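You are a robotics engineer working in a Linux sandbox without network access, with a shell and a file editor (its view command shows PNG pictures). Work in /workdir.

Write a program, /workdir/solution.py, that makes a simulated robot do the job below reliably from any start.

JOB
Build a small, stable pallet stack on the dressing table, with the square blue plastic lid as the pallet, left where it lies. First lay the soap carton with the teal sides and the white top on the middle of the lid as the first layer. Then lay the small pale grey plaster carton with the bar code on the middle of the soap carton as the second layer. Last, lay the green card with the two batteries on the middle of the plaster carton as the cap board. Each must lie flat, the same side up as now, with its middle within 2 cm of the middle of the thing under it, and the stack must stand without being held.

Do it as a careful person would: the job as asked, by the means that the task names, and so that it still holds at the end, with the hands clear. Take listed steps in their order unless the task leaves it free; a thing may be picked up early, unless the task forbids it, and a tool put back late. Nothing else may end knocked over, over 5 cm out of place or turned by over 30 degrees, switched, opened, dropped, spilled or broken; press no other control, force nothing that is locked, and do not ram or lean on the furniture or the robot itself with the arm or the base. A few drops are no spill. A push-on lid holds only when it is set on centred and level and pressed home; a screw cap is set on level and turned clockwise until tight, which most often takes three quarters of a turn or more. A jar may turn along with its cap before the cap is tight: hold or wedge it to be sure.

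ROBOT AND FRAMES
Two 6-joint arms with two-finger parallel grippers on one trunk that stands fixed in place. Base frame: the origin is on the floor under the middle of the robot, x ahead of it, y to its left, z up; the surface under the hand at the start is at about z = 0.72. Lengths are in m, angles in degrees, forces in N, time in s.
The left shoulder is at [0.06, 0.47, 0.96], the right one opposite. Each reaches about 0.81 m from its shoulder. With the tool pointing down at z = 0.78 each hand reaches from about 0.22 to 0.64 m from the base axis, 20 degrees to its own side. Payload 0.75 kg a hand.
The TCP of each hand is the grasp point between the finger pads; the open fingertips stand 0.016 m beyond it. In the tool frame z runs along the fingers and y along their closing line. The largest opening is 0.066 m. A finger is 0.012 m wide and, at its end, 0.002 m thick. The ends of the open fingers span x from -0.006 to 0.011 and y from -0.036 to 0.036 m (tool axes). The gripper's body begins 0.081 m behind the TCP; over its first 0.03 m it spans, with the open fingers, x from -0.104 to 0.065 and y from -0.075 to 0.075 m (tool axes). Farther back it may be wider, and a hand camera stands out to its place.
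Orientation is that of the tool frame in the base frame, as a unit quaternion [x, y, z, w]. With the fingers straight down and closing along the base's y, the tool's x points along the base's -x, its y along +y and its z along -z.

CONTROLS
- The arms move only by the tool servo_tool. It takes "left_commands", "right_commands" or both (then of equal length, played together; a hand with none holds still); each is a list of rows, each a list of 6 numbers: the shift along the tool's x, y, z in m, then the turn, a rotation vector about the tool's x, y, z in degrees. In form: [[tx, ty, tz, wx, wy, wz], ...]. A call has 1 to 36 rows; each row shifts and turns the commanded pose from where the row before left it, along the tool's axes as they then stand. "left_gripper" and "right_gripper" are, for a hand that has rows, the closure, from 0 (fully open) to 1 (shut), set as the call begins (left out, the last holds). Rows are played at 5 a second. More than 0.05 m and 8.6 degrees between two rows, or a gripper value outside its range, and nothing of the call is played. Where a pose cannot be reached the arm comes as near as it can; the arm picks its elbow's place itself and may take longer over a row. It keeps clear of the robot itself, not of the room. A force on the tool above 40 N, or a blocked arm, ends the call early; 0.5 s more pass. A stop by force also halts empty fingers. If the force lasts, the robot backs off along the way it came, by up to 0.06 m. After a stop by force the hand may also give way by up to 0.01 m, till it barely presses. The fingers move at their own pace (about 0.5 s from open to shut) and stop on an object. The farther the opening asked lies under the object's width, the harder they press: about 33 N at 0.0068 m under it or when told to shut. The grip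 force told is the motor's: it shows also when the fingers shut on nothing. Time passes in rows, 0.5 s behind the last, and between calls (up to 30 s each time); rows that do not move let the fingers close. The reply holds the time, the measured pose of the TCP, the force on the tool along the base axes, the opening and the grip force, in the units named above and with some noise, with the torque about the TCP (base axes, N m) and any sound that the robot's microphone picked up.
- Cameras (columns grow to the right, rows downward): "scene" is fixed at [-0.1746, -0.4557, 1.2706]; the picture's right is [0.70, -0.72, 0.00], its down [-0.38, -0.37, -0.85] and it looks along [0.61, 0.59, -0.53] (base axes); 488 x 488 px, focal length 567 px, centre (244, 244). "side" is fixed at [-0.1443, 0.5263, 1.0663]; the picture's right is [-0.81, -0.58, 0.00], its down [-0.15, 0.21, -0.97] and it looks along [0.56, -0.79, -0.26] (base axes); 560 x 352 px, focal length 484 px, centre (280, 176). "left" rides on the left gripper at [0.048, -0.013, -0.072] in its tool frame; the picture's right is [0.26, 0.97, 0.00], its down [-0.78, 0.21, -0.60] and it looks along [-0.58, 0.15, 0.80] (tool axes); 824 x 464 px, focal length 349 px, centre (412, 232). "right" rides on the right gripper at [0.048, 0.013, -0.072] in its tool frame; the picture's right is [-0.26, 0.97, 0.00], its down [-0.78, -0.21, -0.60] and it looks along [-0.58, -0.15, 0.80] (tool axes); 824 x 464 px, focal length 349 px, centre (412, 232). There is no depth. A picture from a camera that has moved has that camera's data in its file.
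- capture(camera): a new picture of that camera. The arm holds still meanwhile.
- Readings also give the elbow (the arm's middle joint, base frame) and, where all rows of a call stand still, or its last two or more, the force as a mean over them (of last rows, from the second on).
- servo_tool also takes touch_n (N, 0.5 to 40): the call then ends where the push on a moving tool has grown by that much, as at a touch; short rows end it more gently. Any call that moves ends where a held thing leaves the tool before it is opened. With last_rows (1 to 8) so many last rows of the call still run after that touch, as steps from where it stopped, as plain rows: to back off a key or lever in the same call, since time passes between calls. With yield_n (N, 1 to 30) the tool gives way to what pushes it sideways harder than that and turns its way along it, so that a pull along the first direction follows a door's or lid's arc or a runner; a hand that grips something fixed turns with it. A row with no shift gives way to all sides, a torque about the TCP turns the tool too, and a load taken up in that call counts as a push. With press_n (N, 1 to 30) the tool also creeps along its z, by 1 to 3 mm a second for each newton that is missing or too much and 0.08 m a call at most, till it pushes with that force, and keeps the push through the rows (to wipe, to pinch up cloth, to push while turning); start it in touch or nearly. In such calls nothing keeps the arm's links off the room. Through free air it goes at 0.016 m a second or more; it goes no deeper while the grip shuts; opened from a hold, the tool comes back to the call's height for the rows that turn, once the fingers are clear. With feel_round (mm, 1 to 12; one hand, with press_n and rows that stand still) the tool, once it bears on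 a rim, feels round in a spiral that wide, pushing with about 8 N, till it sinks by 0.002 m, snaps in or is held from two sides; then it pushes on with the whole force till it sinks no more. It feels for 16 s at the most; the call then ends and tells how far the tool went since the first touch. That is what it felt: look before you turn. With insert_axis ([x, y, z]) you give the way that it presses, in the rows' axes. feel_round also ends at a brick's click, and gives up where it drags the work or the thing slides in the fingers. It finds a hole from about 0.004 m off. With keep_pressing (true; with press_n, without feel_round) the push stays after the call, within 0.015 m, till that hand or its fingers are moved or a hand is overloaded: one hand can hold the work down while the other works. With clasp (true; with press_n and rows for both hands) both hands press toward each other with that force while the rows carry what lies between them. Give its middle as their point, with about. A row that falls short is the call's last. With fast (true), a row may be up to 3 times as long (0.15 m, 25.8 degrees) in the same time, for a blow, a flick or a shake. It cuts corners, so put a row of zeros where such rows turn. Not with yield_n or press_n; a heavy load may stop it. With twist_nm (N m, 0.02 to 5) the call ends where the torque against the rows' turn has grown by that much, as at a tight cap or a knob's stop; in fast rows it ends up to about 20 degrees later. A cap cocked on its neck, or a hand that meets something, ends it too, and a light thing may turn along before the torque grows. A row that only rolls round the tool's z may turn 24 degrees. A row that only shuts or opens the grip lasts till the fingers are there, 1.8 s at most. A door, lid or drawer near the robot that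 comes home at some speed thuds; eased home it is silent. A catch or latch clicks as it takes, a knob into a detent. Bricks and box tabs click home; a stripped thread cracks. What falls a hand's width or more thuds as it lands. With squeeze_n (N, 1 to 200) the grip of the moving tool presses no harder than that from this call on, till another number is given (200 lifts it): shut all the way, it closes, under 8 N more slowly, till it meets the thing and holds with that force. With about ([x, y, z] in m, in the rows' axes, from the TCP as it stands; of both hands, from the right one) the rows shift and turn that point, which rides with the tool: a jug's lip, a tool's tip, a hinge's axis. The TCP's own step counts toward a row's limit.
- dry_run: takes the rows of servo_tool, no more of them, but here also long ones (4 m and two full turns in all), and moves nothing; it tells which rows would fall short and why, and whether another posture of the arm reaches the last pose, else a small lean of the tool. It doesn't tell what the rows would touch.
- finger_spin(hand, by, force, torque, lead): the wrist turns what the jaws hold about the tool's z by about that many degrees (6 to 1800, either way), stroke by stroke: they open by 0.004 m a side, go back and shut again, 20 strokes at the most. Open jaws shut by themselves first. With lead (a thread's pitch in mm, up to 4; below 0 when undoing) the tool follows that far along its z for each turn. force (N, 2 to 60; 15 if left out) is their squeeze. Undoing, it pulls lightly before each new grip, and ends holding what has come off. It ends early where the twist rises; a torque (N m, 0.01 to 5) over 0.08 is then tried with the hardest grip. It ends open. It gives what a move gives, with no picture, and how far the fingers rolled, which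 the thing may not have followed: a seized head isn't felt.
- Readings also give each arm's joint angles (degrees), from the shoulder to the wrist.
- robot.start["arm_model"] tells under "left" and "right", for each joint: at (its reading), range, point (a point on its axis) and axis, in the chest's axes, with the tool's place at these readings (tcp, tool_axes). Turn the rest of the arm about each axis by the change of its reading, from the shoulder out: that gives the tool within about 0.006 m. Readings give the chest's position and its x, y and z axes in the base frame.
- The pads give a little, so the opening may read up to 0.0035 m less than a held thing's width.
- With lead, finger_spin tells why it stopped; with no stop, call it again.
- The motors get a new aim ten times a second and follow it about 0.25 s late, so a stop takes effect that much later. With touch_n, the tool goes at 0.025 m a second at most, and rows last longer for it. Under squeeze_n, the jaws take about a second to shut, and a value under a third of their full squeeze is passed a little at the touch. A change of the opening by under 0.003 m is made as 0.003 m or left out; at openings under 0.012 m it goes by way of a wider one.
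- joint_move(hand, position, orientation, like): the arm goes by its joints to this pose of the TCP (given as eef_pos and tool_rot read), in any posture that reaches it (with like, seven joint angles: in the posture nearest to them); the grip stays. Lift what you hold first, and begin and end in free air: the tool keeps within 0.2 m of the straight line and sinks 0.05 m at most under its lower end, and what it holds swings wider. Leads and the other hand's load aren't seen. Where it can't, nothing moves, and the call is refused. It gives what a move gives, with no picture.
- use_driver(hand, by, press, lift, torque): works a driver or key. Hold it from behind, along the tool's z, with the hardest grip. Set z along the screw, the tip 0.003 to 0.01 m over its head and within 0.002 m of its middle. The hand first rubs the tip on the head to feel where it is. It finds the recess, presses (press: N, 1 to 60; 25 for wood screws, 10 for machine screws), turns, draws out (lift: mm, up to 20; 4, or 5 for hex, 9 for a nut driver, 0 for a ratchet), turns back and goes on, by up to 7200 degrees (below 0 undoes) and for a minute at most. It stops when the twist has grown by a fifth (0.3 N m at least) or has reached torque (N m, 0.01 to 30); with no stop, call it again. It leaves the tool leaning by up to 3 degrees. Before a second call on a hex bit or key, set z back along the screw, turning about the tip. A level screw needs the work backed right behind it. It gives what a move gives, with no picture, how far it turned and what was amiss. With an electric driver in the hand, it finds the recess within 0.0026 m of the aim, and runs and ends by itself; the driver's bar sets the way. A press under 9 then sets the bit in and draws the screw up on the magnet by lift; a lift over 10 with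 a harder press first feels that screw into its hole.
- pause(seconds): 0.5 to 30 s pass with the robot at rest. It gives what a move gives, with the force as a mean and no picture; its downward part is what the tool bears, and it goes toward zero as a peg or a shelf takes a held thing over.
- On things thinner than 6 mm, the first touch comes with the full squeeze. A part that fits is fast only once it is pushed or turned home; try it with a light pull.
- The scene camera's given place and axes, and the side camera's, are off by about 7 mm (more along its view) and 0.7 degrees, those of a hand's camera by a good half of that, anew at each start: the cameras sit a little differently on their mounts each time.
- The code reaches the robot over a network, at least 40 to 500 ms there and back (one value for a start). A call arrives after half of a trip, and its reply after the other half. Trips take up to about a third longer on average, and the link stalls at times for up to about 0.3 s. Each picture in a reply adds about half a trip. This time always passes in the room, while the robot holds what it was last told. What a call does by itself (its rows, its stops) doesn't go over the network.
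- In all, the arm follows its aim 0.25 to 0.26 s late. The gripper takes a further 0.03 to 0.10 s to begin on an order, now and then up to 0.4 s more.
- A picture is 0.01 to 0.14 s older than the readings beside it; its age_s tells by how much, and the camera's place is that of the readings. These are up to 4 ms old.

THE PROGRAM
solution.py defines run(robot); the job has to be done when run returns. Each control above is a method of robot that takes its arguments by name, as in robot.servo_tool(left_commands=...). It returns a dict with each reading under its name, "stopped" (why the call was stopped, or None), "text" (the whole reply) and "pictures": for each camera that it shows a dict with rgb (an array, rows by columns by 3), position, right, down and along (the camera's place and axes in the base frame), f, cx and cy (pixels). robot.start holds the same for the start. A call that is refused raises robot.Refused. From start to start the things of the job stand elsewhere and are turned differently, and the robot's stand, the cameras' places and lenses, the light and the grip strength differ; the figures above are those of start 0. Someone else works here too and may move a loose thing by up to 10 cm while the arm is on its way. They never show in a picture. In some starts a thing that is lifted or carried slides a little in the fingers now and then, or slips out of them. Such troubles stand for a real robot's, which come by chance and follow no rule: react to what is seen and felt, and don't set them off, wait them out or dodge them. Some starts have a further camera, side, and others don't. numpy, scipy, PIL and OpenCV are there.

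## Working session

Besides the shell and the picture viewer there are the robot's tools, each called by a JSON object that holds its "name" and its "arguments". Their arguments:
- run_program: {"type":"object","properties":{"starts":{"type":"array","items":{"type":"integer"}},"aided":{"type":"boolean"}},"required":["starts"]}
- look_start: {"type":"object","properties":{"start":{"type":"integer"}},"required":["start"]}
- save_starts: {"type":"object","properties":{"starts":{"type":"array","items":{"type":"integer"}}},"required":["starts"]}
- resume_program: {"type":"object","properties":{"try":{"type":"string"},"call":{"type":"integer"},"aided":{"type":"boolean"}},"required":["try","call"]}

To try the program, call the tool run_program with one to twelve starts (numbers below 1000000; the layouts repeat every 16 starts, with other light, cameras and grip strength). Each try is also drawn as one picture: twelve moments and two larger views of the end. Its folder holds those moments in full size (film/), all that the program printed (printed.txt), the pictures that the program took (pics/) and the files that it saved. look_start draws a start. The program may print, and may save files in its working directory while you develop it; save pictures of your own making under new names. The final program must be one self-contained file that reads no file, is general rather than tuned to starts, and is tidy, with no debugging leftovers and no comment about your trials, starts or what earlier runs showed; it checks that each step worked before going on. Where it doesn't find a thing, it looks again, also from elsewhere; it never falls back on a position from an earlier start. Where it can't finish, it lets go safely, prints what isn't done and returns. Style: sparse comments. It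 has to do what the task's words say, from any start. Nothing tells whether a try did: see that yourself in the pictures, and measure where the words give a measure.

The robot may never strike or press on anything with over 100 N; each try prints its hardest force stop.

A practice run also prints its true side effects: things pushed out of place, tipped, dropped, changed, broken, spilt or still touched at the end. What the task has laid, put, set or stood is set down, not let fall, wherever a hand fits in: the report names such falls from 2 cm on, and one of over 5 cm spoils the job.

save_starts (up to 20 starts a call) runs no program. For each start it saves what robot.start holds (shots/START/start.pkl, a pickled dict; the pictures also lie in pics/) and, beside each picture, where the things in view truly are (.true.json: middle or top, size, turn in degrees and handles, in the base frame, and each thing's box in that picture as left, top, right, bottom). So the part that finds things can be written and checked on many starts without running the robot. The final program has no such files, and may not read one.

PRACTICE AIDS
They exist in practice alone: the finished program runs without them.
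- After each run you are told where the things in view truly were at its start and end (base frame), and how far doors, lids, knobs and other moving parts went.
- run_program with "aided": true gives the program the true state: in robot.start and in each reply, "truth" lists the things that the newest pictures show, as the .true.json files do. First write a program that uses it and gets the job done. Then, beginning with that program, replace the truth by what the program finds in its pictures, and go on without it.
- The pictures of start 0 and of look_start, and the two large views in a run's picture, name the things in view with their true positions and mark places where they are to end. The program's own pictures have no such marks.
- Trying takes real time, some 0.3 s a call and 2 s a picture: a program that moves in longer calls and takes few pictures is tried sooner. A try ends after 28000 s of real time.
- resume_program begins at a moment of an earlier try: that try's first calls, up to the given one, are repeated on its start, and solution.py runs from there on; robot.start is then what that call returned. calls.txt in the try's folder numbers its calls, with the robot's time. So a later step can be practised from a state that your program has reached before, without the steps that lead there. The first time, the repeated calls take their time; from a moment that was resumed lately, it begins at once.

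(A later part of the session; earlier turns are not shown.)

```bash
cd /workdir; ls; cat dev/build.sh; cat dev/src/p1_geometry.py dev/src/p2_vision.py
```

```text
__pycache__
dev
pics
runs
shots
solution.py
start0
#!/bin/bash
cd /workdir
cat dev/src/p?_*.py > dev/final.py
if [ "$1" = final ]; then cp dev/final.py solution.py; else cat dev/final.py dev/dbg.py | sed "s/^NOSIDE, DROPS = .*/NOSIDE, DROPS = ${1:-0}, ${2:-0}/" > solution.py; fi
python3 -m py_compile solution.py && wc -l dev/final.py
"""Stacks the soap carton, the plaster carton and the battery card on the blue lid."""
import contextlib
import copy
import itertools
from collections import namedtuple

import cv2
import numpy as np
from numpy.linalg import inv, norm
from scipy.linalg import block_diag
from scipy.spatial.transform import Rotation as Rot

TABLE = 0.72
OPEN = 0.066
UP = np.array([0.0, 0.0, 1.0])
STACK = ["lid", "soap", "plaster", "card"]


# Geometry

def pose(R=np.eye(3), p=(0, 0, 0)):
    T = np.tile(np.eye(4), np.broadcast_shapes(np.shape(R)[:-2], np.shape(p)[:-1]) + (1, 1))
    T[..., :3, :3], T[..., :3, 3] = R, p
    return T


def turn(axes, *angles):
    angles = np.stack(np.broadcast_arrays(*angles), -1)
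    return Rot.from_euler(axes, angles.reshape(-1, len(axes)), degrees=True).as_matrix().reshape(*angles.shape[:-1], 3, 3)


def flat(p, yaw):
    return pose(turn("Z", yaw), p)


def down(p, yaw, tilt=0, lean=0):
    """A tool pose with the fingers down, tilted forward about their closing line."""
    return pose(turn("ZYX", yaw, -np.asarray(tilt), lean) @ np.diag([-1, 1, -1]), p)


def shifted(T, offset):
    return pose(p=offset) @ T


def backed(T, distance, aside=0):
    return T @ pose(p=(aside, 0, -distance))


def yaw_of(T):
    return np.degrees(np.arctan2(T[..., 1, 0] - T[..., 0, 1], T[..., 0, 0] + T[..., 1, 1]))


def tilt_of(T):
    return np.degrees(np.arccos(np.clip(T[2, 2], -1, 1)))


def rotation_between(A, B):
    return Rot.from_matrix(B[:3, :3] @ A[:3, :3].T).as_rotvec()


def differ(A, B, distance, angle):
    return norm(A[:3, 3] - B[:3, 3]) > distance or norm(rotation_between(A, B)) > np.radians(angle)


def nudged(T, step, point):
    """T turned about a point and shifted, by a step of (shift, rotation vector)."""
    R = Rot.from_rotvec(step[..., 3:].reshape(-1, 3)).as_matrix().reshape(*step.shape[:-1], 3, 3)
    return pose(R, point + step[..., :3]) @ shifted(T, -point)


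def apply(T, P):
    return np.asarray(P) @ np.swapaxes(T[..., :3, :3], -1, -2) + T[..., None, :3, 3]


def block(*spans):
    return np.array(list(itertools.product(*(np.linspace(*span) for span in spans))))


def wrap(angle, period=360):
    return (angle + period / 2) % period - period / 2


def ramp(x, start, end):
    return np.clip((x - start) / (end - start), 0, 1)


def variances(shift, height, tilt, yaw):
    return np.diag([shift, shift, height, *np.radians([tilt, tilt, yaw])]) ** 2


# Models of the things

# Colour change across an edge, outward, in (brightness, green - red, blue - green).
ANY, DARKER, LIGHTER = (0, 0, 0), (-1, 0, 0), (1, 0, 0)
LESS_GREEN, LESS_BLUE = (0, -0.85, 0.5), (-0.3, -0.8, -0.5)
TO_GREEN, TO_VIOLET = (-0.5, 0.6, -0.6), (-0.6, -0.35, 0.7)


class Shape:
    """Edges and coloured patches of a thing; the origin is the middle of its underside."""

    def __init__(self, size, period=360, crisp=1.0, bevel=0.0005):
        self.size, self.period, self.crisp, self.bevel = np.array(size), period, crisp, bevel
        self.handle = np.zeros(3)
        self.height, self.radius, self.middle = size[2], norm(size[:2]) / 2, UP * size[2] / 2
        self.hull = block((-0.5, 0.5, 2), (-0.5, 0.5, 2), (0, 1, 2)) * size
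        self.edges, self.patches = [], []

    def edge(self, points, face, other, change=ANY, weight=1.0):
        self.edges.append((points, np.gradient(points, axis=0), face, other, change, weight))

    def line(self, a, b, *style):
        count = max(3, round(norm(np.subtract(b, a)) / 0.007))
        self.edge(np.linspace(a, b, 2 * count + 1)[1::2], *style)

    def patch(self, colour, middle, u, v, weight=1.0):
        points = [middle + np.array([a, b]) @ [u, v] for a in np.linspace(-1, 1, 5) for b in np.linspace(-1, 1, 4)]
        self.patches.append((colour, np.array(points), np.cross(u, v), weight))

    def finish(self):
        points, tangents, faces, others, change, weight = zip(*self.edges)
        self.group = np.repeat(np.arange(len(points)), [len(p) for p in points])
        self.member = np.eye(len(points), dtype=np.float32)[self.group]
        self.points, self.tangents = np.vstack(points), np.vstack(tangents)
        self.faces = np.array([faces, others], float)[:, self.group]
        self.change, self.weight = np.array(change, float), np.array(weight)[self.group]
        return self

    def centre(self, T):
        return apply(T, [self.middle])[0]

    def distance(self, T, points):
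        return norm(np.maximum(abs(apply(inv(T), points) - self.middle) - self.size / 2, 0), axis=-1)


def sides(length, width):
    corners = np.array([[1, -1, 0], [1, 1, 0], [-1, 1, 0], [-1, -1, 0]]) * [length / 2, width / 2, 0]
    normals = np.array([[1, 0, 0], [0, 1, 0], [-1, 0, 0], [0, -1, 0]])
    return zip(corners, np.roll(corners, -1, 0), normals, np.roll(normals, -1, 0))


def carton(size, top, side, change):
    s, rise = Shape(size, 180, 0.95), UP * size[2]
    for a, b, normal, following in sides(*size[:2]):
        s.line(a + rise, b + rise, normal, normal, DARKER)
        s.line(a + rise, b + rise, -normal, -normal, change)
        s.line(a, b, normal, -UP, ANY, 0.6)
        s.line(b, b + rise, normal, following, ANY, 0.5)
        s.patch(side, (a + b + rise) / 2, 0.42 * (b - a), 0.3 * rise, 0.7)
    s.patch(top, rise, (0.44 * size[0], 0, 0), (0, 0.42 * size[1], 0))
    return s.finish()


def food_lid():
    s = Shape((0.106, 0.106, 0.009), 90, 0.85)
    for part in range(12):
        ray = turn("Z", 30 * part + np.linspace(-12, 12, 5))[:, :, 0]
        ring = ray / norm(ray, 4.8, axis=1, keepdims=True)
        out = np.cross(ring[-1] - ring[0], UP)
        s.edge(0.053 * ring + 0.008 * UP, -out, -out, LESS_BLUE)
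        s.edge(0.053 * ring + 0.001 * UP, out, out, LESS_BLUE)
        s.edge(0.045 * ring + 0.008 * UP, UP, UP, LIGHTER, 0.3)
    s.patch("blue", 0.008 * UP, (0.043, 0, 0), (0, 0.043, 0))
    return s.finish()


def battery_card():
    s, board, blister = Shape((0.106, 0.056, 0.016), 360, 0.75), 0.001 * UP, np.array([0.02, 0.003, 0])
    for inset, *style in ((0, LESS_GREEN, 1), (0.006, DARKER, 0.3), (0.008, LIGHTER, 0.3)):
        for a, b, normal, _ in sides(0.106 - inset, 0.056 - inset):
            for p, q in [(a, a + (0, 0.009, 0)), (b - (0, 0.006, 0), b)] if normal[0] > 0 else [(a, b)]:
                s.line(p + board, q + board, UP, UP, *style)
    for side in (-1, 1):
        band, flank = blister + (0.01, side * 0.0073, 0.015), blister + (0, side * 0.0175, 0.0135)
        s.line(band - (0, 0.004, 0), band + (0, 0.004, 0), UP, UP, TO_VIOLET)
        facing, reach = (0, -side, 0.15), np.array([side * 0.021, 0, 0])
        s.line(flank + reach, flank - reach, facing, facing, TO_GREEN, 0.3)
    s.line(blister + (-0.0285, 0.012, 0.002), blister + (-0.0285, -0.012, 0.002), (-1, 0, 0), (-1, 0, 0), TO_GREEN)
    s.patch("green", board - (0.032, 0, 0), (0.018, 0, 0), (0, 0.026, 0))
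    s.patch("pale", blister + (-0.007, 0, 0.012), (0.015, 0, 0), (0, 0.011, 0), 2.0)
    s.handle, s.hull = blister, np.vstack([s.hull[::2], blister + Shape((0.056, 0.033, 0.016)).hull])
    return s.finish()


SHAPES = {
    "lid": food_lid(),
    "soap": carton((0.088, 0.052, 0.035), "teal top", "teal", ANY),
    "plaster": carton((0.060, 0.047, 0.018), "print", "black", DARKER),
    "card": battery_card(),
}
MAIN_COLOUR = {"lid": "blue", "soap": "teal top", "plaster": "print", "card": "green"}


def finger_outlines(gap):
    """For each finger, in the tool frame: a point up its back, its heel, its toe, a point up its front."""
    for side in (-1, 1):
        heel, toe = np.array([[0.0083, side * (gap / 2 + 0.0018), 0.0163], [-0.0016, side * gap / 2, 0.0163]])
        yield heel + (0.0062, side * 0.0124, -0.03), heel, toe, toe + (-0.0104, side * 0.0028, -0.03)


def hand_parts(gap):
    """Points on the fingers, the rail, the camera, the housing and the wrist, in the tool frame."""
    fingers = [np.array([(x, side * (gap / 2 + y), 0.016 - up) for up in (0, 0.01, 0.02, 0.035, 0.05, 0.07)
                         for x in (-0.006 - 0.3 * up, 0.011 + 0.2 * up) for y in (0.001, 0.003 + min(0.41 * up, 0.022))])
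               for side in (-1, 1)]
    return *fingers, *(block(x, y, (*z, 2)) for x, y, z in (
        ((-0.035, 0.035, 4), (-0.072, 0.072, 7), (-0.075, -0.11)), ((0.04, 0.065, 2), (-0.02, 0.02, 3), (-0.066, -0.1)),
        ((-0.115, -0.035, 4), (-0.042, 0.042, 4), (-0.09, -0.145)), ((-0.03, 0.03, 2), (-0.035, 0.035, 2), (-0.11, -0.22))))


# Fitting the models to pictures

CELL = 0.004
GRID = np.stack(np.meshgrid(np.arange(0.08, 0.8, CELL), np.arange(-0.68, 0.56, CELL), TABLE, indexing="ij"), -1)[:, :, 0]
WORKSPACE = (abs(GRID[..., 0] - 0.43) < 0.22) & (abs(GRID[..., 1] + 0.06) < 0.5)
ABSENT, TRACKED, FOUND = 0.42, 0.6, 0.78
Fit = namedtuple("Fit", "T information shown quality")


def camera_pose(picture):
    axes = np.transpose([picture["right"], picture["down"], picture["along"]])
    return pose(Rot.from_matrix(axes).as_matrix(), picture["position"])


def sample(image, uv):
    return cv2.remap(image, np.ascontiguousarray(uv, np.float32), None, cv2.INTER_LINEAR)


class View:
    """A picture, with the camera's pose T in the frame in which things are measured."""

    def __init__(self, camera, picture):
        self.camera, self.T, self.f = camera, camera_pose(picture), picture["f"]
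        self.centre = np.array([picture["cx"], picture["cy"]]) - 0.5
        r, g, b = np.moveaxis(picture["rgb"].astype(np.float32), 2, 0)
        self.colours = np.dstack([(r + g + b) / 3, g - r, b - g])
        self.valid = np.pad(np.ones_like(r[3:-3, 3:-3]), 3)
        self.gradients, self.classes = {}, self.classify()

    def classify(self):
        light, gr, bg = np.moveaxis(cv2.GaussianBlur(self.colours, (0, 0), 0.8), 2, 0)
        hue, strength = np.degrees(np.arctan2(bg, gr)), np.hypot(gr, bg) / (light + 40)
        tinted, grey = ramp(strength, 0.06, 0.14), ramp(strength, 0.22, 0.12)
        glare = ramp(light, 190, 235) * ramp(gr, -10, -2)
        teal = tinted * ramp(hue, -30, -15) * ramp(hue, 42, 28)
        blue = ramp(strength, 0.1, 0.22) * ramp(hue + 20 * ramp(light, 150, 200), -5, 10) * ramp(hue, 65, 50)
        return {
            "blue": np.maximum(blue * ramp(light, 50, 90), 0.7 * glare),
            "teal": teal,
            "teal top": np.maximum(teal, 0.8 * glare),
            "green": np.maximum(tinted * ramp(hue, -62, -52) * ramp(hue, -12, -24), 0.7 * glare),
            "pale": ramp(strength, 0.3, 0.18) * ramp(light, 80, 130),
            "print": grey * ramp(light, 55, 95),
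            "black": ramp(light, 75, 45),
            "washed out": cv2.erode(ramp(light, 180, 220), np.ones((5, 5))),
        }

    def across(self, blur, uv, normal):
        blur = float(2 ** np.clip(np.round(np.log2(blur)), 0, 4)) if blur > 0.9 else 0.8
        if blur not in self.gradients:
            smooth = cv2.GaussianBlur(self.colours, (0, 0), blur) * np.float32(np.hypot(blur, 1) * 2.5 / 8)
            self.gradients[blur] = cv2.Sobel(smooth, -1, 1, 0), cv2.Sobel(smooth, -1, 0, 1)
        gx, gy = self.gradients[blur]
        return sample(gx, uv) * normal[..., :1] + sample(gy, uv) * normal[..., 1:]

    def project(self, Q):
        return Q[..., :2] / np.maximum(Q[..., 2:], 0.005) * self.f + self.centre

    def pixels(self, points):
        return self.project(apply(inv(self.T), points))

    def pixel_size(self, point):
        return max(apply(inv(self.T), [point])[0, 2], 0.03) / self.f

    def from_above(self, image, height):
        return sample(image, self.pixels(GRID + height * UP))

    def hide(self, points, margin=4):
        Q = apply(inv(self.T), points)
        if Q[:, 2].max() > 0.02:
            hull = cv2.convexHull(np.clip(self.project(Q), -5000, 5000).astype(np.int32))
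            cv2.fillConvexPoly(self.valid, hull, 0)
            cv2.polylines(self.valid, [hull], True, 0, 2 * int(margin))

    def without(self, hulls):
        other = copy.copy(self)
        other.valid = self.valid.copy()
        for points in hulls:
            other.hide(points)
        return other


def outline(view, shape, poses):
    """Pixels, outward normals, weights and facing of the edge samples for each pose."""
    C = (inv(view.T) @ poses).astype(np.float32)
    R = np.swapaxes(C[:, :3, :3], 1, 2)
    Q = shape.points.astype(np.float32) @ R + C[:, None, :3, 3]
    D = shape.tangents.astype(np.float32) @ R
    depth = np.maximum(Q[..., 2:], 0.005)
    along = (D[..., :2] - Q[..., :2] / depth * D[..., 2:]) / depth * view.f
    length = np.hypot(along[..., 0], along[..., 1]) + 1e-6
    eye = -(R @ C[:, :3, 3:])[..., 0]
    facing = np.maximum(*(eye @ F.T - (F * shape.points).sum(1) for F in shape.faces)) > 0
    normal = np.stack([-along[..., 1], along[..., 0]], -1) / length[..., None]
    return view.project(Q), normal, np.sqrt(length) * shape.weight, facing


def colour_match(view, shape, poses, unseen=0.4):
    C, good, total = inv(view.T) @ poses, 1e-9, 1e-9
    for name, points, normal, weight in shape.patches:
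        Q = apply(C, points)
        area = weight * np.maximum(-((C[:, :3, :3] @ normal) * Q[:, 0]).sum(1), 0) / norm(Q[:, 0], axis=1)
        uv = view.project(Q)
        seen = sample(view.valid, uv)
        good = good + area * (seen * sample(view.classes[name], uv) + unseen * (1 - seen) * 0.5).mean(1)
        total = total + area * (seen + unseen * (1 - seen)).mean(1)
    return good / total


def match(view, shape, poses, blur):
    """How well each pose fits the picture, blurred by so many pixels."""
    uv, normal, weight, facing = outline(view, shape, poses)
    seen = facing * sample(view.valid, uv)
    mean = shape.member.T @ (view.across(blur, uv, normal) * seen[..., None]) / (seen @ shape.member + 0.5)[..., None]
    step = np.where(shape.change.any(1), np.maximum((mean * shape.change).sum(2), 0), norm(mean, axis=2))
    gain = (((seen * weight) @ shape.member) * (step / (step + 20) - 0.3)).sum(1)
    return (0.3 + gain / (facing * weight + 1e-9).sum(1)) * (0.25 + 0.75 * colour_match(view, shape, poses, 1))


def climb(view, shape, T, doubt, rounds, count):
    """Cross-entropy search for the best match near T."""
    random, centre = np.random.default_rng(0), shape.centre(T)
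    sight = (centre - view.T[:3, 3]) / norm(centre - view.T[:3, 3])
    mean, cov, prior = np.zeros(6), doubt, inv(doubt)
    for _ in range(rounds):
        sideways = np.trace(cov[:3, :3]) - sight @ cov[:3, :3] @ sight + 0.3 * shape.radius ** 2 * np.trace(cov[3:, 3:])
        steps = mean + random.standard_normal((count, 6)) @ np.linalg.cholesky(cov + 1e-14 * np.eye(6)).T
        steps[0] = mean
        blur = max(0.32 * np.sqrt(sideways), 0.8 * shape.bevel) / view.pixel_size(centre)
        score = match(view, shape, nudged(T, steps, centre), blur)
        best = steps[np.argsort(0.004 * (steps @ prior * steps).sum(1) - score)[:count // 12]]
        mean, cov = best[:count // 25].mean(0), 0.8 * np.cov(best.T) + 0.2 * cov
    return nudged(T, mean, centre)


def edge_offsets(view, shape, T, reach, unit):
    """How far each edge sample lies from the edge that the picture shows, and how clear that edge is."""
    uv, normal, weight, facing = (a[0] for a in outline(view, shape, T[None]))
    offsets = np.arange(-reach, reach + 0.1, 0.25)
    strip = uv[:, None] + unit * offsets[:, None] * normal[:, None]
    seen = facing & (sample(view.valid, strip).min(1) > 0.5)
    slope = view.across(0.8 * unit, strip, normal[:, None]) * seen[:, None, None]
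    mean = shape.member.T @ (slope * np.exp(-2 * (offsets / reach) ** 2)[:, None]).sum(1)
    way = np.where(shape.change.any(1)[:, None], shape.change, mean / (norm(mean, axis=1)[:, None] + 1e-6))
    response = (slope * way[shape.group][:, None]).sum(2)
    peak = np.clip(response.argmax(1), 1, len(offsets) - 2)
    a, b, c = (response[np.arange(len(uv)), peak + i] for i in (-1, 0, 1))
    shift = offsets[peak] + 0.25 * np.clip(0.5 * (a - c) / np.minimum(a - 2 * b + c, -1e-6), -1, 1)
    clear = seen * (b >= a) * (b >= c) * ramp(b, 4, 20)
    washed_out = sample(view.classes["washed out"], uv[None])[0] * (shape.weight < 0.5) * (1 - clear)
    return normal, shift, clear, seen * weight * (1 - washed_out)


def shown(view, shape, poses):
    uv, _, weight, facing = outline(view, shape, poses)
    return (facing * weight * sample(view.valid, uv)).sum(1) / (facing * weight + 1e-9).sum(1)


def fit(view, shape, guess, doubt, rounds=7, count=350):
    """The pose near the guess that fits the picture best, polished by least squares on its edges."""
    T, prior = climb(view, shape, guess, doubt, rounds, count), inv(2 * doubt)
    unit = max(1, shape.bevel / view.pixel_size(shape.centre(T)))
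    for reach in (3, 2.5, 2, 2, 2):
        normal, shift, clear, _ = edge_offsets(view, shape, T, reach, unit)
        centre, step = shape.centre(T), np.zeros(6)
        probes = view.pixels(apply(nudged(T, 1e-4 * np.eye(6), centre), shape.points))
        J = ((probes - view.pixels(apply(T, shape.points))) * normal).sum(2).T / (1e-4 * unit)
        pull = prior @ np.r_[shape.centre(guess) - centre, rotation_between(T, guess)]
        for _ in range(4):
            weighted = J.T * clear * shape.weight / (1 + ((shift - J @ step) / 0.7) ** 2)
            step = np.linalg.solve(weighted @ J + prior, weighted @ shift + pull)
        T = nudged(T, step, centre)
    _, shift, clear, weight = edge_offsets(view, shape, T, 3, unit)
    edges = (weight * np.sqrt(clear) * (abs(shift) < 1.1)).sum() / (weight.sum() + 1e-9)
    quality = edges / shape.crisp * (0.4 + 0.6 * np.mean(colour_match(view, shape, T[None], 0.05)))
    return Fit(T, weighted @ J, shown(view, shape, T[None])[0], quality)


def best_fit(view, shape, starts):
    """Tries (guess, doubt) pairs until one fits well."""
    best = None
    for guess, doubt in starts:
        found = fit(view, shape, guess, doubt)
        if found.shown < 0.2:
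            found = found._replace(quality=0)
        if best is None or found.quality > best.quality + 0.02:
            best = found
        if best.quality > FOUND + 0.05:
            break
    return best


def search(view, name, height, where):
    """Fits for a thing that lies level at some height, anywhere in a region of the table."""
    shape = SHAPES[name]
    top, size = height + shape.patches[-1][1][0, 2], shape.size[1] / 2 / CELL
    found = view.from_above(view.classes[MAIN_COLOUR[name]] * view.valid, top)
    (xx, xy), (_, yy) = map(np.gradient, np.gradient(cv2.GaussianBlur(found, (0, 0), 0.8 * size)))
    blob = where * size ** 2 * (-xx - yy - np.hypot(xx - yy, 2 * xy))
    span = np.linspace(-1, 1, 7) * (0.03 if name == "card" else 0.015)
    x, y, yaw = np.reshape(np.meshgrid(span, span, np.arange(0, shape.period, 12)), (3, -1))
    around, guesses = flat(np.c_[x, y, 0 * x + height], yaw), []
    while len(guesses) < 24 and blob.max() > 0.06:
        point = GRID[np.unravel_index(blob.argmax(), blob.shape)]
        blob[norm(GRID - point, axis=2) < 0.022] = 0
        poses = shifted(around, point)
        poses = poses[np.argsort(-colour_match(view, shape, poses, 1))[:400]]
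        score = match(view, shape, poses, 0.003 / view.pixel_size(point))
        guesses.append((score.max(), poses[score.argmax()]))
    guesses.sort(key=lambda guess: -guess[0])
    return [fit(view, shape, T, variances(0.007, 0.005, 2.5, 8)) for _, T in guesses[:4]]


def bare_table(view, among):
    """The cells that look like the table between the things and join up with it."""
    smooth = cv2.GaussianBlur(view.colours, (0, 0), 1.2)
    light = smooth[..., :1] + 25
    top = view.from_above(np.dstack([np.log(light), 2 * smooth[..., 1:] / light]), 0)
    seen = view.from_above(view.valid, 0) > 0.99
    if (seen & among).sum() < 200:
        return np.zeros_like(seen)
    off = top - np.median(top[seen & among], axis=0)
    even = norm(cv2.morphologyEx(top, cv2.MORPH_GRADIENT, np.ones((3, 3))), axis=2) < 0.2
    alike = seen & even & (norm(off[..., 1:], axis=2) < 0.2) & (abs(off[..., 0] - 0.1) < 0.75)
    labels = cv2.connectedComponents(cv2.morphologyEx(np.uint8(alike), cv2.MORPH_OPEN, np.ones((5, 5))), connectivity=4)[1]
    return np.isin(labels, labels[among]) & (labels > 0)


def cells(points):
    return (points[..., 1::-1] - GRID[0, 0, 1::-1]) / CELL


def enclosed(points):
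    mask = np.zeros(GRID.shape[:2], np.uint8)
    return cv2.fillConvexPoly(mask, cv2.convexHull(np.int32(np.round(cells(points)))), 1) > 0


def inside_by(mask):
    """The signed distance of each cell from the mask's border."""
    return CELL * np.subtract(*(cv2.distanceTransform(np.uint8(m), cv2.DIST_L2, 5) for m in (mask, ~mask)))


def fit_fingers(view, mount, gap):
    """The hand camera's pose in the tool frame, from where the fingers stand in its picture."""
    shape, view = Shape((0.05, 0.05, 0), bevel=0), view.without([])
    shape.middle, view.T = mount[:3, 3] + 0.001 * mount[:3, 2], mount
    for (back, heel, toe, front), order in zip(finger_outlines(gap), (-1, 1)):
        for a, b, count in ((back, heel, 12), ((heel[0], *toe[1:]), toe, 6), (toe, front, 12)):
            shape.edge(np.linspace(a, b, count + 2)[1:-1][::order], -UP, -UP, LIGHTER)
    found = fit(view, shape.finish(), np.eye(4), variances(0.004, 0.005, 0.2, 0.2), 10, 600)
    return inv(found.T) @ mount, found.quality
```

```bash
cd /workdir; cat dev/src/p3_arm.py dev/src/p4_world.py
```

```text
# Arms

# How far each joint's command has to lead it, going down and going up, in degrees.
LEAD = np.array([[-0.18, -1.95, -0.4, -0.2, -0.4, -0.25], [0.17, 0.63, 0.6, 0.2, 0.1, 0.2]])
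SMALLEST_STEP = np.array([0.06, 0.06, 0.1, 0.15, 0.15, 0.3])
# The robot's own frame fills the space behind and below this (x, z).
BODY_EDGE = (0.14, 0.8)


class Arm:
    """Kinematics and motion of one arm. Its poses are those that the motors read."""

    def __init__(self, robot, name):
        self.robot, self.name, self.side = robot, name, 1 if name == "left" else -1
        model = robot.start["arm_model"][name]
        points = np.array(model["point"])
        self.shoulder = points[1] + robot.start["chest position"]
        self.links = norm(np.diff([*points[1::2], model["tcp"]], axis=0), axis=1)
        self.lead = LEAD.copy()
        self.take(robot.start)
        self.sent = self.aimed = self.joints(self.T)

    def take(self, reply):
        self.T = pose(Rot.from_quat(reply[self.name + "_tool_rot"]).as_matrix(), reply[self.name + "_eef_pos"])
        self.gap = reply[self.name + "_finger_gap"]

    def wrist(self, T):
        return T[..., :3, 3] - self.links[2] * T[..., :3, 2] - self.shoulder

    def joints(self, T):
        (upper, fore, _), (x, y, z) = self.links, np.moveaxis(self.wrist(T), -1, 0)
        reach = np.clip(norm([x, y, z], axis=0), 0.1, upper + fore - 0.009)
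        shoulder = np.arccos(np.clip(z / reach, -1, 1)) - np.arccos((upper ** 2 + reach ** 2 - fore ** 2) / (2 * upper * reach))
        elbow = np.arccos((reach ** 2 - upper ** 2 - fore ** 2) / (2 * upper * fore))
        waist, shoulder, elbow = np.degrees([np.arctan2(y, x), shoulder, elbow])
        R = np.swapaxes(turn("ZY", waist, shoulder + elbow), -1, -2) @ T[..., :3, :3]
        twist, pitch, roll = np.degrees([np.arctan2(R[..., 1, 2], R[..., 0, 2]), np.arccos(np.clip(R[..., 2, 2], -1, 1)),
                                         np.arctan2(R[..., 2, 1], -R[..., 2, 0])])
        return np.stack([waist, shoulder, elbow, twist, pitch, roll], -1)

    def chain(self, q):
        """The poses of the elbow, the wrist and the tool."""
        waist, shoulder, bend, *hand = np.moveaxis(q, -1, 0)
        elbow = backed(pose(turn("ZY", waist, shoulder), self.shoulder), -self.links[0])
        wrist = backed(elbow @ pose(turn("Y", bend)), -self.links[1])
        return elbow, wrist, backed(wrist @ pose(turn("ZYZ", *hand)), -self.links[2])

    def errors(self, T):
        """How the tool's true pose moves with the arm's errors: a shift, and a turn about each joint."""
        _, wrist, tool = self.chain(self.joints(T))
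        fore, hand = wrist[..., :3, 2], tool[..., :3, 2]
        basis = np.zeros(T.shape[:-2] + (6, 8))
        basis[..., :3, :3] = np.eye(3)
        basis[..., 3:, 3:] = np.stack([UP + 0 * fore, wrist[..., :3, 1], fore, np.cross(fore, hand), hand], -1)
        return basis

    def strain(self, T):
        """Grows towards the limits of the arm and is infinite beyond them."""
        _, shoulder, _, _, pitch, roll = np.moveaxis(self.joints(T), -1, 0)
        reach = norm(self.wrist(T), axis=-1) - self.links[:2].sum()
        body = norm(np.maximum(apply(T, np.vstack(hand_parts(OPEN)))[..., ::2] - BODY_EDGE, 0), axis=-1).min(-1)
        near = np.array([ramp(reach, -0.05, -0.018), ramp(reach, -0.36, -0.41), ramp(shoulder, 68, 78), ramp(body, 0.07, 0.046),
                         ramp(pitch, 40, 25), ramp(pitch, 105, 120), ramp(abs(roll), 90, 163)])
        return np.where(near.max(0) < 1, (near ** 2).sum(0), np.inf)

    def path(self, A, B, step=0.02):
        """Poses along a straight line, turning the way that the wrist can."""
        ends = []
        for T in (A, B):
            yaw, pitch, lean = Rot.from_matrix(T[:3, :3] @ np.diag([-1, 1, -1])).as_euler("ZYX", degrees=True)
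            waist = self.joints(T)[0]
            ends.append([*T[:3, 3], waist + wrap(yaw - waist), -pitch, lean])
        change = np.diff(ends, axis=0)[0]
        between = np.linspace(*ends, int(max(norm(change[:3]) / step, abs(change[3:]).max() / 5)) + 2)[1:]
        return down(between[:, :3], *between[:, 3:].T)

    def play(self, aims, **options):
        """Sends joint aims as rows. Returns whether all of them were played."""
        rows, last = [], self.chain(self.sent)[2]
        for start, end in zip([self.sent, *aims], aims):
            for q in np.linspace(start, end, int(abs(end - start) @ [0.3, 0.3, 0.2, 0.13, 0.13, 0.13]) + 2)[1:]:
                step = inv(last) @ self.chain(q)[2]
                rows.append(np.r_[step[:3, 3], Rot.from_matrix(step[:3, :3]).as_rotvec(degrees=True)].round(7).tolist())
                last = last @ step
        for first in range(0, len(rows), 36):
            reply = self.robot.servo_tool(**{self.name + "_commands": rows[first:first + 36]}, **options)
            self.take(reply)
            if reply["stopped"] or "out of reach" in reply["text"]:
                self.aimed = self.joints(self.T)
                self.sent = self.aimed + (0 if reply["stopped"] else self.lead.mean(0))
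                return False
        self.sent = aims[-1]
        return True

    def follow(self, poses, free=True):
        """Moves through poses, leading each joint by its friction, which is learnt in free air."""
        q, aims, way = self.joints(self.T) if free else self.aimed, [self.sent], np.full(6, -1)
        for target in np.clip(self.joints(poses), (-170, -80, 0, -170, 10, -171), (170, 80, 160, 170, 124, 171)):
            moving = abs(target - q) > SMALLEST_STEP
            way, q = np.where(moving, target > q, way), np.where(moving, target, q)
            aims.append(np.where(moving, target + self.lead[way, range(6)], aims[-1]))
        self.aimed = q
        if not self.play(aims[1:]):
            return False
        if free:
            needed = np.clip(self.sent - self.joints(self.T), LEAD - 1.6, LEAD + 1.6)
            self.lead += 0.6 * (way == [[0], [1]]) * (needed - self.lead)
        return True

    def go(self, *stops, step=0.02):
        return self.follow(np.vstack([self.path(A, B, step) for A, B in zip([self.T, *stops], stops)]))

    def settle(self, T, tolerance):
        """Corrects until the tool is at T, but does not push on against something in its way."""
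        for _ in range(4):
            descending = self.T[2, 3] > T[2, 3] + 0.01
            if not self.go(T, step=0.012) or descending and self.T[2, 3] > T[2, 3] + 0.009:
                return False
            if not differ(self.T, T, tolerance, 1.5):
                break
        return not differ(self.T, T, 0.009, 4)

    def relax(self):
        self.play([self.joints(self.T) + self.lead.mean(0)])

    def grip(self, gap, **options):
        self.play([self.sent] * 2, **{self.name + "_gripper": float(1 - gap / OPEN)}, **options)


# What is where

FIT_NOISE = variances(0.0006, 0.0008, 0.4, 0.4)


class World:
    """A Kalman filter over the poses of the things and the errors of the cameras and the arms."""

    def __init__(self, robot, arms):
        self.robot, self.arms = robot, arms
        self.fixed = [camera for camera in ("scene", "side") if camera in robot.start["pictures"]]
        doubts = {name: variances(0.008, 0.008, 0.7, 0.7) for name in STACK + self.fixed}
        doubts |= {hand: np.diag([0.005, 0.005, 0.005, *np.radians([1, 1.5, 3, 3, 3])]) ** 2 for hand in arms}
        ends = np.cumsum([len(doubt) for doubt in doubts.values()])
        self.slot = {name: slice(end - len(doubt), end) for (name, doubt), end in zip(doubts.items(), ends)}
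        self.x, self.P = np.zeros(ends[-1]), block_diag(*doubts.values())
        self.T, self.missing = {}, set(STACK)
        self.nominal = {hand: inv(arm.T) @ camera_pose(robot.start["pictures"][hand]) for hand, arm in arms.items()}
        self.mount = {hand: (mount, 0) for hand, mount in self.nominal.items()}
        self.last = {hand: arm.T for hand, arm in arms.items()}
        self.held = self.holder = self.hold = None
        self.ground = self.free = self.room = None

    def tool(self, arm):
        return nudged(arm.T, arm.errors(arm.T) @ self.x[self.slot[arm.name]], arm.T[:3, 3])

    def reading(self, arm, T):
        """What the motors must read for the tool truly to be at T."""
        guess = T
        for _ in range(2):
            guess = nudged(T, -arm.errors(guess) @ self.x[self.slot[arm.name]], T[..., :3, 3])
        return guess

    def loosen(self, name, doubt):
        self.P[self.slot[name], self.slot[name]] += doubt

    def beneath(self, name, T):
        """The highest thing that lies under the middle of this one at T."""
        under = [other for other, U in self.lying(name)
                 if U[2, 3] < T[2, 3] and SHAPES[other].distance(U, [[*T[:2, 3], U[2, 3]]])[0] < 0.008]
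        return max(under, key=lambda other: self.T[other][2, 3], default=None)

    def top(self, name):
        return self.T[name][2, 3] + SHAPES[name].height if name else TABLE

    def lying(self, *but):
        return [(name, T) for name, T in self.T.items() if name not in (*but, self.held)]

    def put(self, name, T, doubt):
        """Starts afresh for a thing that has come to rest about at T."""
        shape, slot = SHAPES[name], self.slot[name]
        yaw = yaw_of(self.T.get(name, T))
        crowded = any(SHAPES[other].distance(U, apply(T, shape.points)).min() < 0.003 for other, U in self.lying(name))
        self.T[name] = flat([*T[:2, 3], self.top(self.beneath(name, T))], yaw + wrap(yaw_of(T) - yaw, shape.period))
        self.P[slot], self.P[:, slot] = 0, 0
        self.loosen(name, variances(doubt, 0.002, 2.5, 1000 * doubt) if crowded else variances(doubt, 0.0005, 0.3, 1000 * doubt))
        self.missing.discard(name)

    def view(self, camera, picture):
        view = View(camera, picture)
        view.base, view.basis, view.mount, view.seen = view.T, np.eye(6), np.eye(4), {}
        if camera in self.arms:
            self.prepare_hand(view, self.arms[camera])
        view.T = self.eye(view)
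        for arm in self.arms.values():
            if arm.name != camera:
                elbow, wrist, _ = arm.chain(arm.joints(arm.T))
                cube = block(*[(-0.028, 0.028, 2)] * 3)
                for part in (*(apply(self.tool(arm), points) for points in hand_parts(arm.gap)),
                             np.vstack([apply(elbow, cube), apply(wrist, cube)]),
                             np.vstack([apply(elbow, cube), arm.shoulder + cube])):
                    view.hide(part)
        return view

    def prepare_hand(self, view, arm):
        view.base = view.T @ inv(self.nominal[arm.name])
        view.basis = arm.errors(view.base)
        if self.mount[arm.name][1] < 0.9 and self.holder is not arm:
            found = fit_fingers(view, self.nominal[arm.name], arm.gap)
            if found[1] > self.mount[arm.name][1]:
                self.loosen(arm.name, np.diag([*(found[0] - self.mount[arm.name][0])[:3, 3], 0, 0, 0, 0, 0]) ** 2)
                self.mount[arm.name] = found
        view.T = view.mount = self.mount[arm.name][0]
        for back, heel, toe, front in finger_outlines(arm.gap):
            view.hide([heel, toe, heel + 2 * (back - heel), toe + 2.4 * (front - toe), back + (0.014, 0, -0.02),
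                       back + (0.014, np.sign(back[1]) * 0.06, -0.04)])
        before, self.last[arm.name] = self.last[arm.name], view.base
        way = norm(view.base[:3, 3] - before[:3, 3]) + 0.1 * norm(rotation_between(before, view.base))
        self.loosen(arm.name, (way + 0.005) * np.diag([0.005, 0.005, 0.005, *np.radians([0.5, 0.5, 0.8, 0.8, 0.8])]) ** 2)

    def eye(self, view):
        return nudged(view.base, view.basis @ self.x[self.slot[view.camera]], view.base[:3, 3]) @ view.mount

    def clear_view(self, view, name, centre=None):
        """The view with the things masked that may hide this one."""
        view.T, hulls = self.eye(view), []
        for other, T in self.T.items():
            middle = SHAPES[other].centre(T)
            if other == name or other in self.missing:
                continue
            if centre is None or other == self.held:
                hides = name not in self.T or other == self.held or self.beneath(name, self.T[name]) != other
            elif norm(middle[:2] - centre[:2]) < 0.05:
                hides = middle[2] > centre[2]
            else:
                hides = norm(middle - view.T[:3, 3]) < norm(centre - view.T[:3, 3])
            if hides:
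                hulls.append(apply(T, SHAPES[other].hull))
        return view.without(hulls)

    def jacobian(self, view, name):
        lever = np.eye(6)
        lever[:3, 3:] = np.cross(np.eye(3), SHAPES[name].centre(self.T[name]) - view.base[:3, 3]).T
        H = np.zeros((6, len(self.x)))
        H[:, self.slot[name]], H[:, self.slot[view.camera]] = np.eye(6), -lever @ view.basis
        return H

    def update(self, view, name, found):
        """Takes in a fit, unless it is too far from what was expected."""
        shape, T, H = SHAPES[name], self.T[name], self.jacobian(view, name)
        surprise = np.r_[shape.centre(found.T) - shape.centre(T), rotation_between(T, found.T)]
        S = H @ self.P @ H.T + 4 * inv(found.information + np.eye(6)) + FIT_NOISE
        if surprise @ np.linalg.solve(S, surprise) > 30:
            return False
        gain = np.linalg.solve(S, H @ self.P).T
        self.x += gain @ surprise
        self.P -= gain @ S @ gain.T
        for other, U in self.T.items():
            self.T[other] = nudged(U, self.x[self.slot[other]], SHAPES[other].centre(U))
            self.x[self.slot[other]] = 0
        self.missing.discard(name)
        return True

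    def track(self, view, name):
        """True if the thing is where it should be, False if it is not, None if the view can't tell."""
        shape, T = SHAPES[name], self.T[name]
        centre = shape.centre(T)
        view = self.clear_view(view, name, centre)
        share = shown(view, shape, T[None])[0]
        if share < 0.2:
            return None
        self.loosen(name, variances(0.0003, 0, 0, 0.2))
        H = self.jacobian(view, name)
        doubt = 2 * H @ self.P @ H.T + variances(0.0015, 0.0015, 0.7, 1)
        found = best_fit(view, shape, [(T, doubt), (T, doubt / 9)])
        if found.quality < FOUND and share > 0.45:
            wide = best_fit(view, shape, [(T, doubt + variances(d, 0.002, 1.5, 1000 * d)) for d in (0.005, 0.012)])
            found = wide if wide.quality > max(found.quality + 0.1, FOUND) else found
        if found.quality > (TRACKED if found.shown > 0.45 else FOUND):
            if self.update(view, name, found):
                return True
            if found.quality > FOUND and found.shown > 0.45:
                self.loosen(name, variances(0.01, 0.001, 1, 10))
                return self.update(view, name, found) or None
        return False if share > 0.5 and found.quality < ABSENT else None

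    def find(self, view, name, near=0.16):
        """Searches the view for a thing, on the table and on the other things."""
        clear = self.clear_view(view, name)
        where = WORKSPACE & (norm(GRID[..., :2] - self.T[name][:2, 3], axis=2) < near) if name in self.T else WORKSPACE
        fits = search(clear, name, 0, where)
        if name in self.T and name != "lid":
            for other, T in self.lying(name):
                on_top = norm(GRID[..., :2] - T[:2, 3], axis=2) < SHAPES[other].radius
                if STACK.index(other) < STACK.index(name) and other not in self.missing:
                    uncovered = view.without([apply(self.T[self.held], SHAPES[self.held].hull)] if self.held else [])
                    fits += search(uncovered, name, self.top(other) - TABLE, where & on_top)
        best = max((f for f in fits if f.shown > 0.55), key=lambda f: f.quality * f.shown ** 0.2, default=None)
        if best and best.quality > FOUND:
            self.put(name, best.T, 0.03)
            view.seen[name] = self.track(view, name) or None
        return bool(view.seen.get(name))

    def feel(self, view):
        """Measures how the held thing sits in the fingers."""
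        view, shape = view.without([]), SHAPES[self.held]
        view.T = view.mount
        doubts = [np.diag([slide, slide / 2, slide, *np.radians([1500 * slide, 1000 * slide, 1])]) ** 2 for slide in (0.0008, 0.002)]
        best = best_fit(view, shape, [(self.hold, doubt) for doubt in doubts])
        if best.quality < FOUND:
            x, z, swing = block((-0.02, 0.02, 27), (-0.006, 0.024, 21), (-0.6, 0.6, 25)).T
            poses = nudged(self.hold, np.c_[x, 0 * x, z, 0 * x, swing, 0 * x], np.zeros(3))
            score = match(view, shape, poses, 8) - 0.05 * (swing ** 2 + 1000 * (x ** 2 + z ** 2))
            slid = best_fit(view, shape, [(T, doubts[1]) for T in poses[np.argsort(-score)[:16:4]]])
            best = slid if slid.quality > max(best.quality + 0.1, TRACKED + 0.05) else best
        if best.quality > TRACKED:
            self.hold = best.T
            return True
        return None

    def look(self, camera, picture=None):
        view = self.view(camera, picture or self.robot.capture(camera=camera)["pictures"][camera])
        if self.held:
            if camera == self.holder.name:
                view.seen[self.held] = self.feel(view)
            self.T[self.held] = self.tool(self.holder) @ self.hold
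        for name in sorted(dict(self.lying()), key=lambda name: (name in self.missing, -self.T[name][2, 3])):
            if self.held:
                self.T[self.held] = self.tool(self.holder) @ self.hold
            view.seen[name] = self.track(view, name)
        if self.ground is not None and any(view.seen.get(name) for name, _ in self.lying()):
            self.map_table([view])
        return view

    def map_table(self, views):
        """Keeps up where the table is known to be clear of the other things on it."""
        hulls = [apply(T, SHAPES[name].hull) for name, T in self.T.items()]
        if self.ground is None:
            corners = np.vstack(hulls)
            self.ground = enclosed(corners)
            self.free = enclosed(np.vstack([corners, corners * (0, 1, 1) + (0, 0.1, 0), corners * (0, 1, 1) - (0, 0.1, 0)]))
            self.free |= GRID[..., 0] < corners[:, 0].min() + 0.04
        for view in views:
            view.T = self.eye(view)
            self.free |= bare_table(view.without(hulls), self.ground)
        self.room = inside_by(cv2.morphologyEx(np.uint8(self.free), cv2.MORPH_CLOSE, np.ones((5, 5))) > 0)

    def brink(self, points):
        """Grows towards the table's front edge, as far as the things have shown where that is."""
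        return ramp(points[..., 0] - GRID[self.ground][:, 0].min(), 0.11, 0.02)

    def room_at(self, points):
        """How far points are from the clutter, seen from above."""
        if self.room is None:
            return np.ones(points.shape[:-1])
        column, row = np.moveaxis(np.clip(np.round(cells(points)), 0, np.array(self.room.shape[::-1]) - 1).astype(int), -1, 0)
        return self.room[row, column]

    def take(self, arm, name):
        """The jaws have shut on a thing, which centres it and squares it up between them."""
        T = inv(self.tool(arm)) @ self.T[name]
        skew = np.radians(wrap(np.degrees(np.arctan2(T[1, 1], T[1, 0])), 90))
        handle = apply(T, [SHAPES[name].handle + SHAPES[name].middle])[0]
        squared = nudged(T, np.r_[0, -handle[1], 0, skew * T[:3, 2]], handle)
        self.held, self.holder, self.hold = name, arm, squared

    def release(self):
        name, T = self.held, self.tool(self.holder) @ self.hold
        self.held = self.holder = self.hold = None
        self.T[name] = T
        self.put(name, T, 0.004)
```

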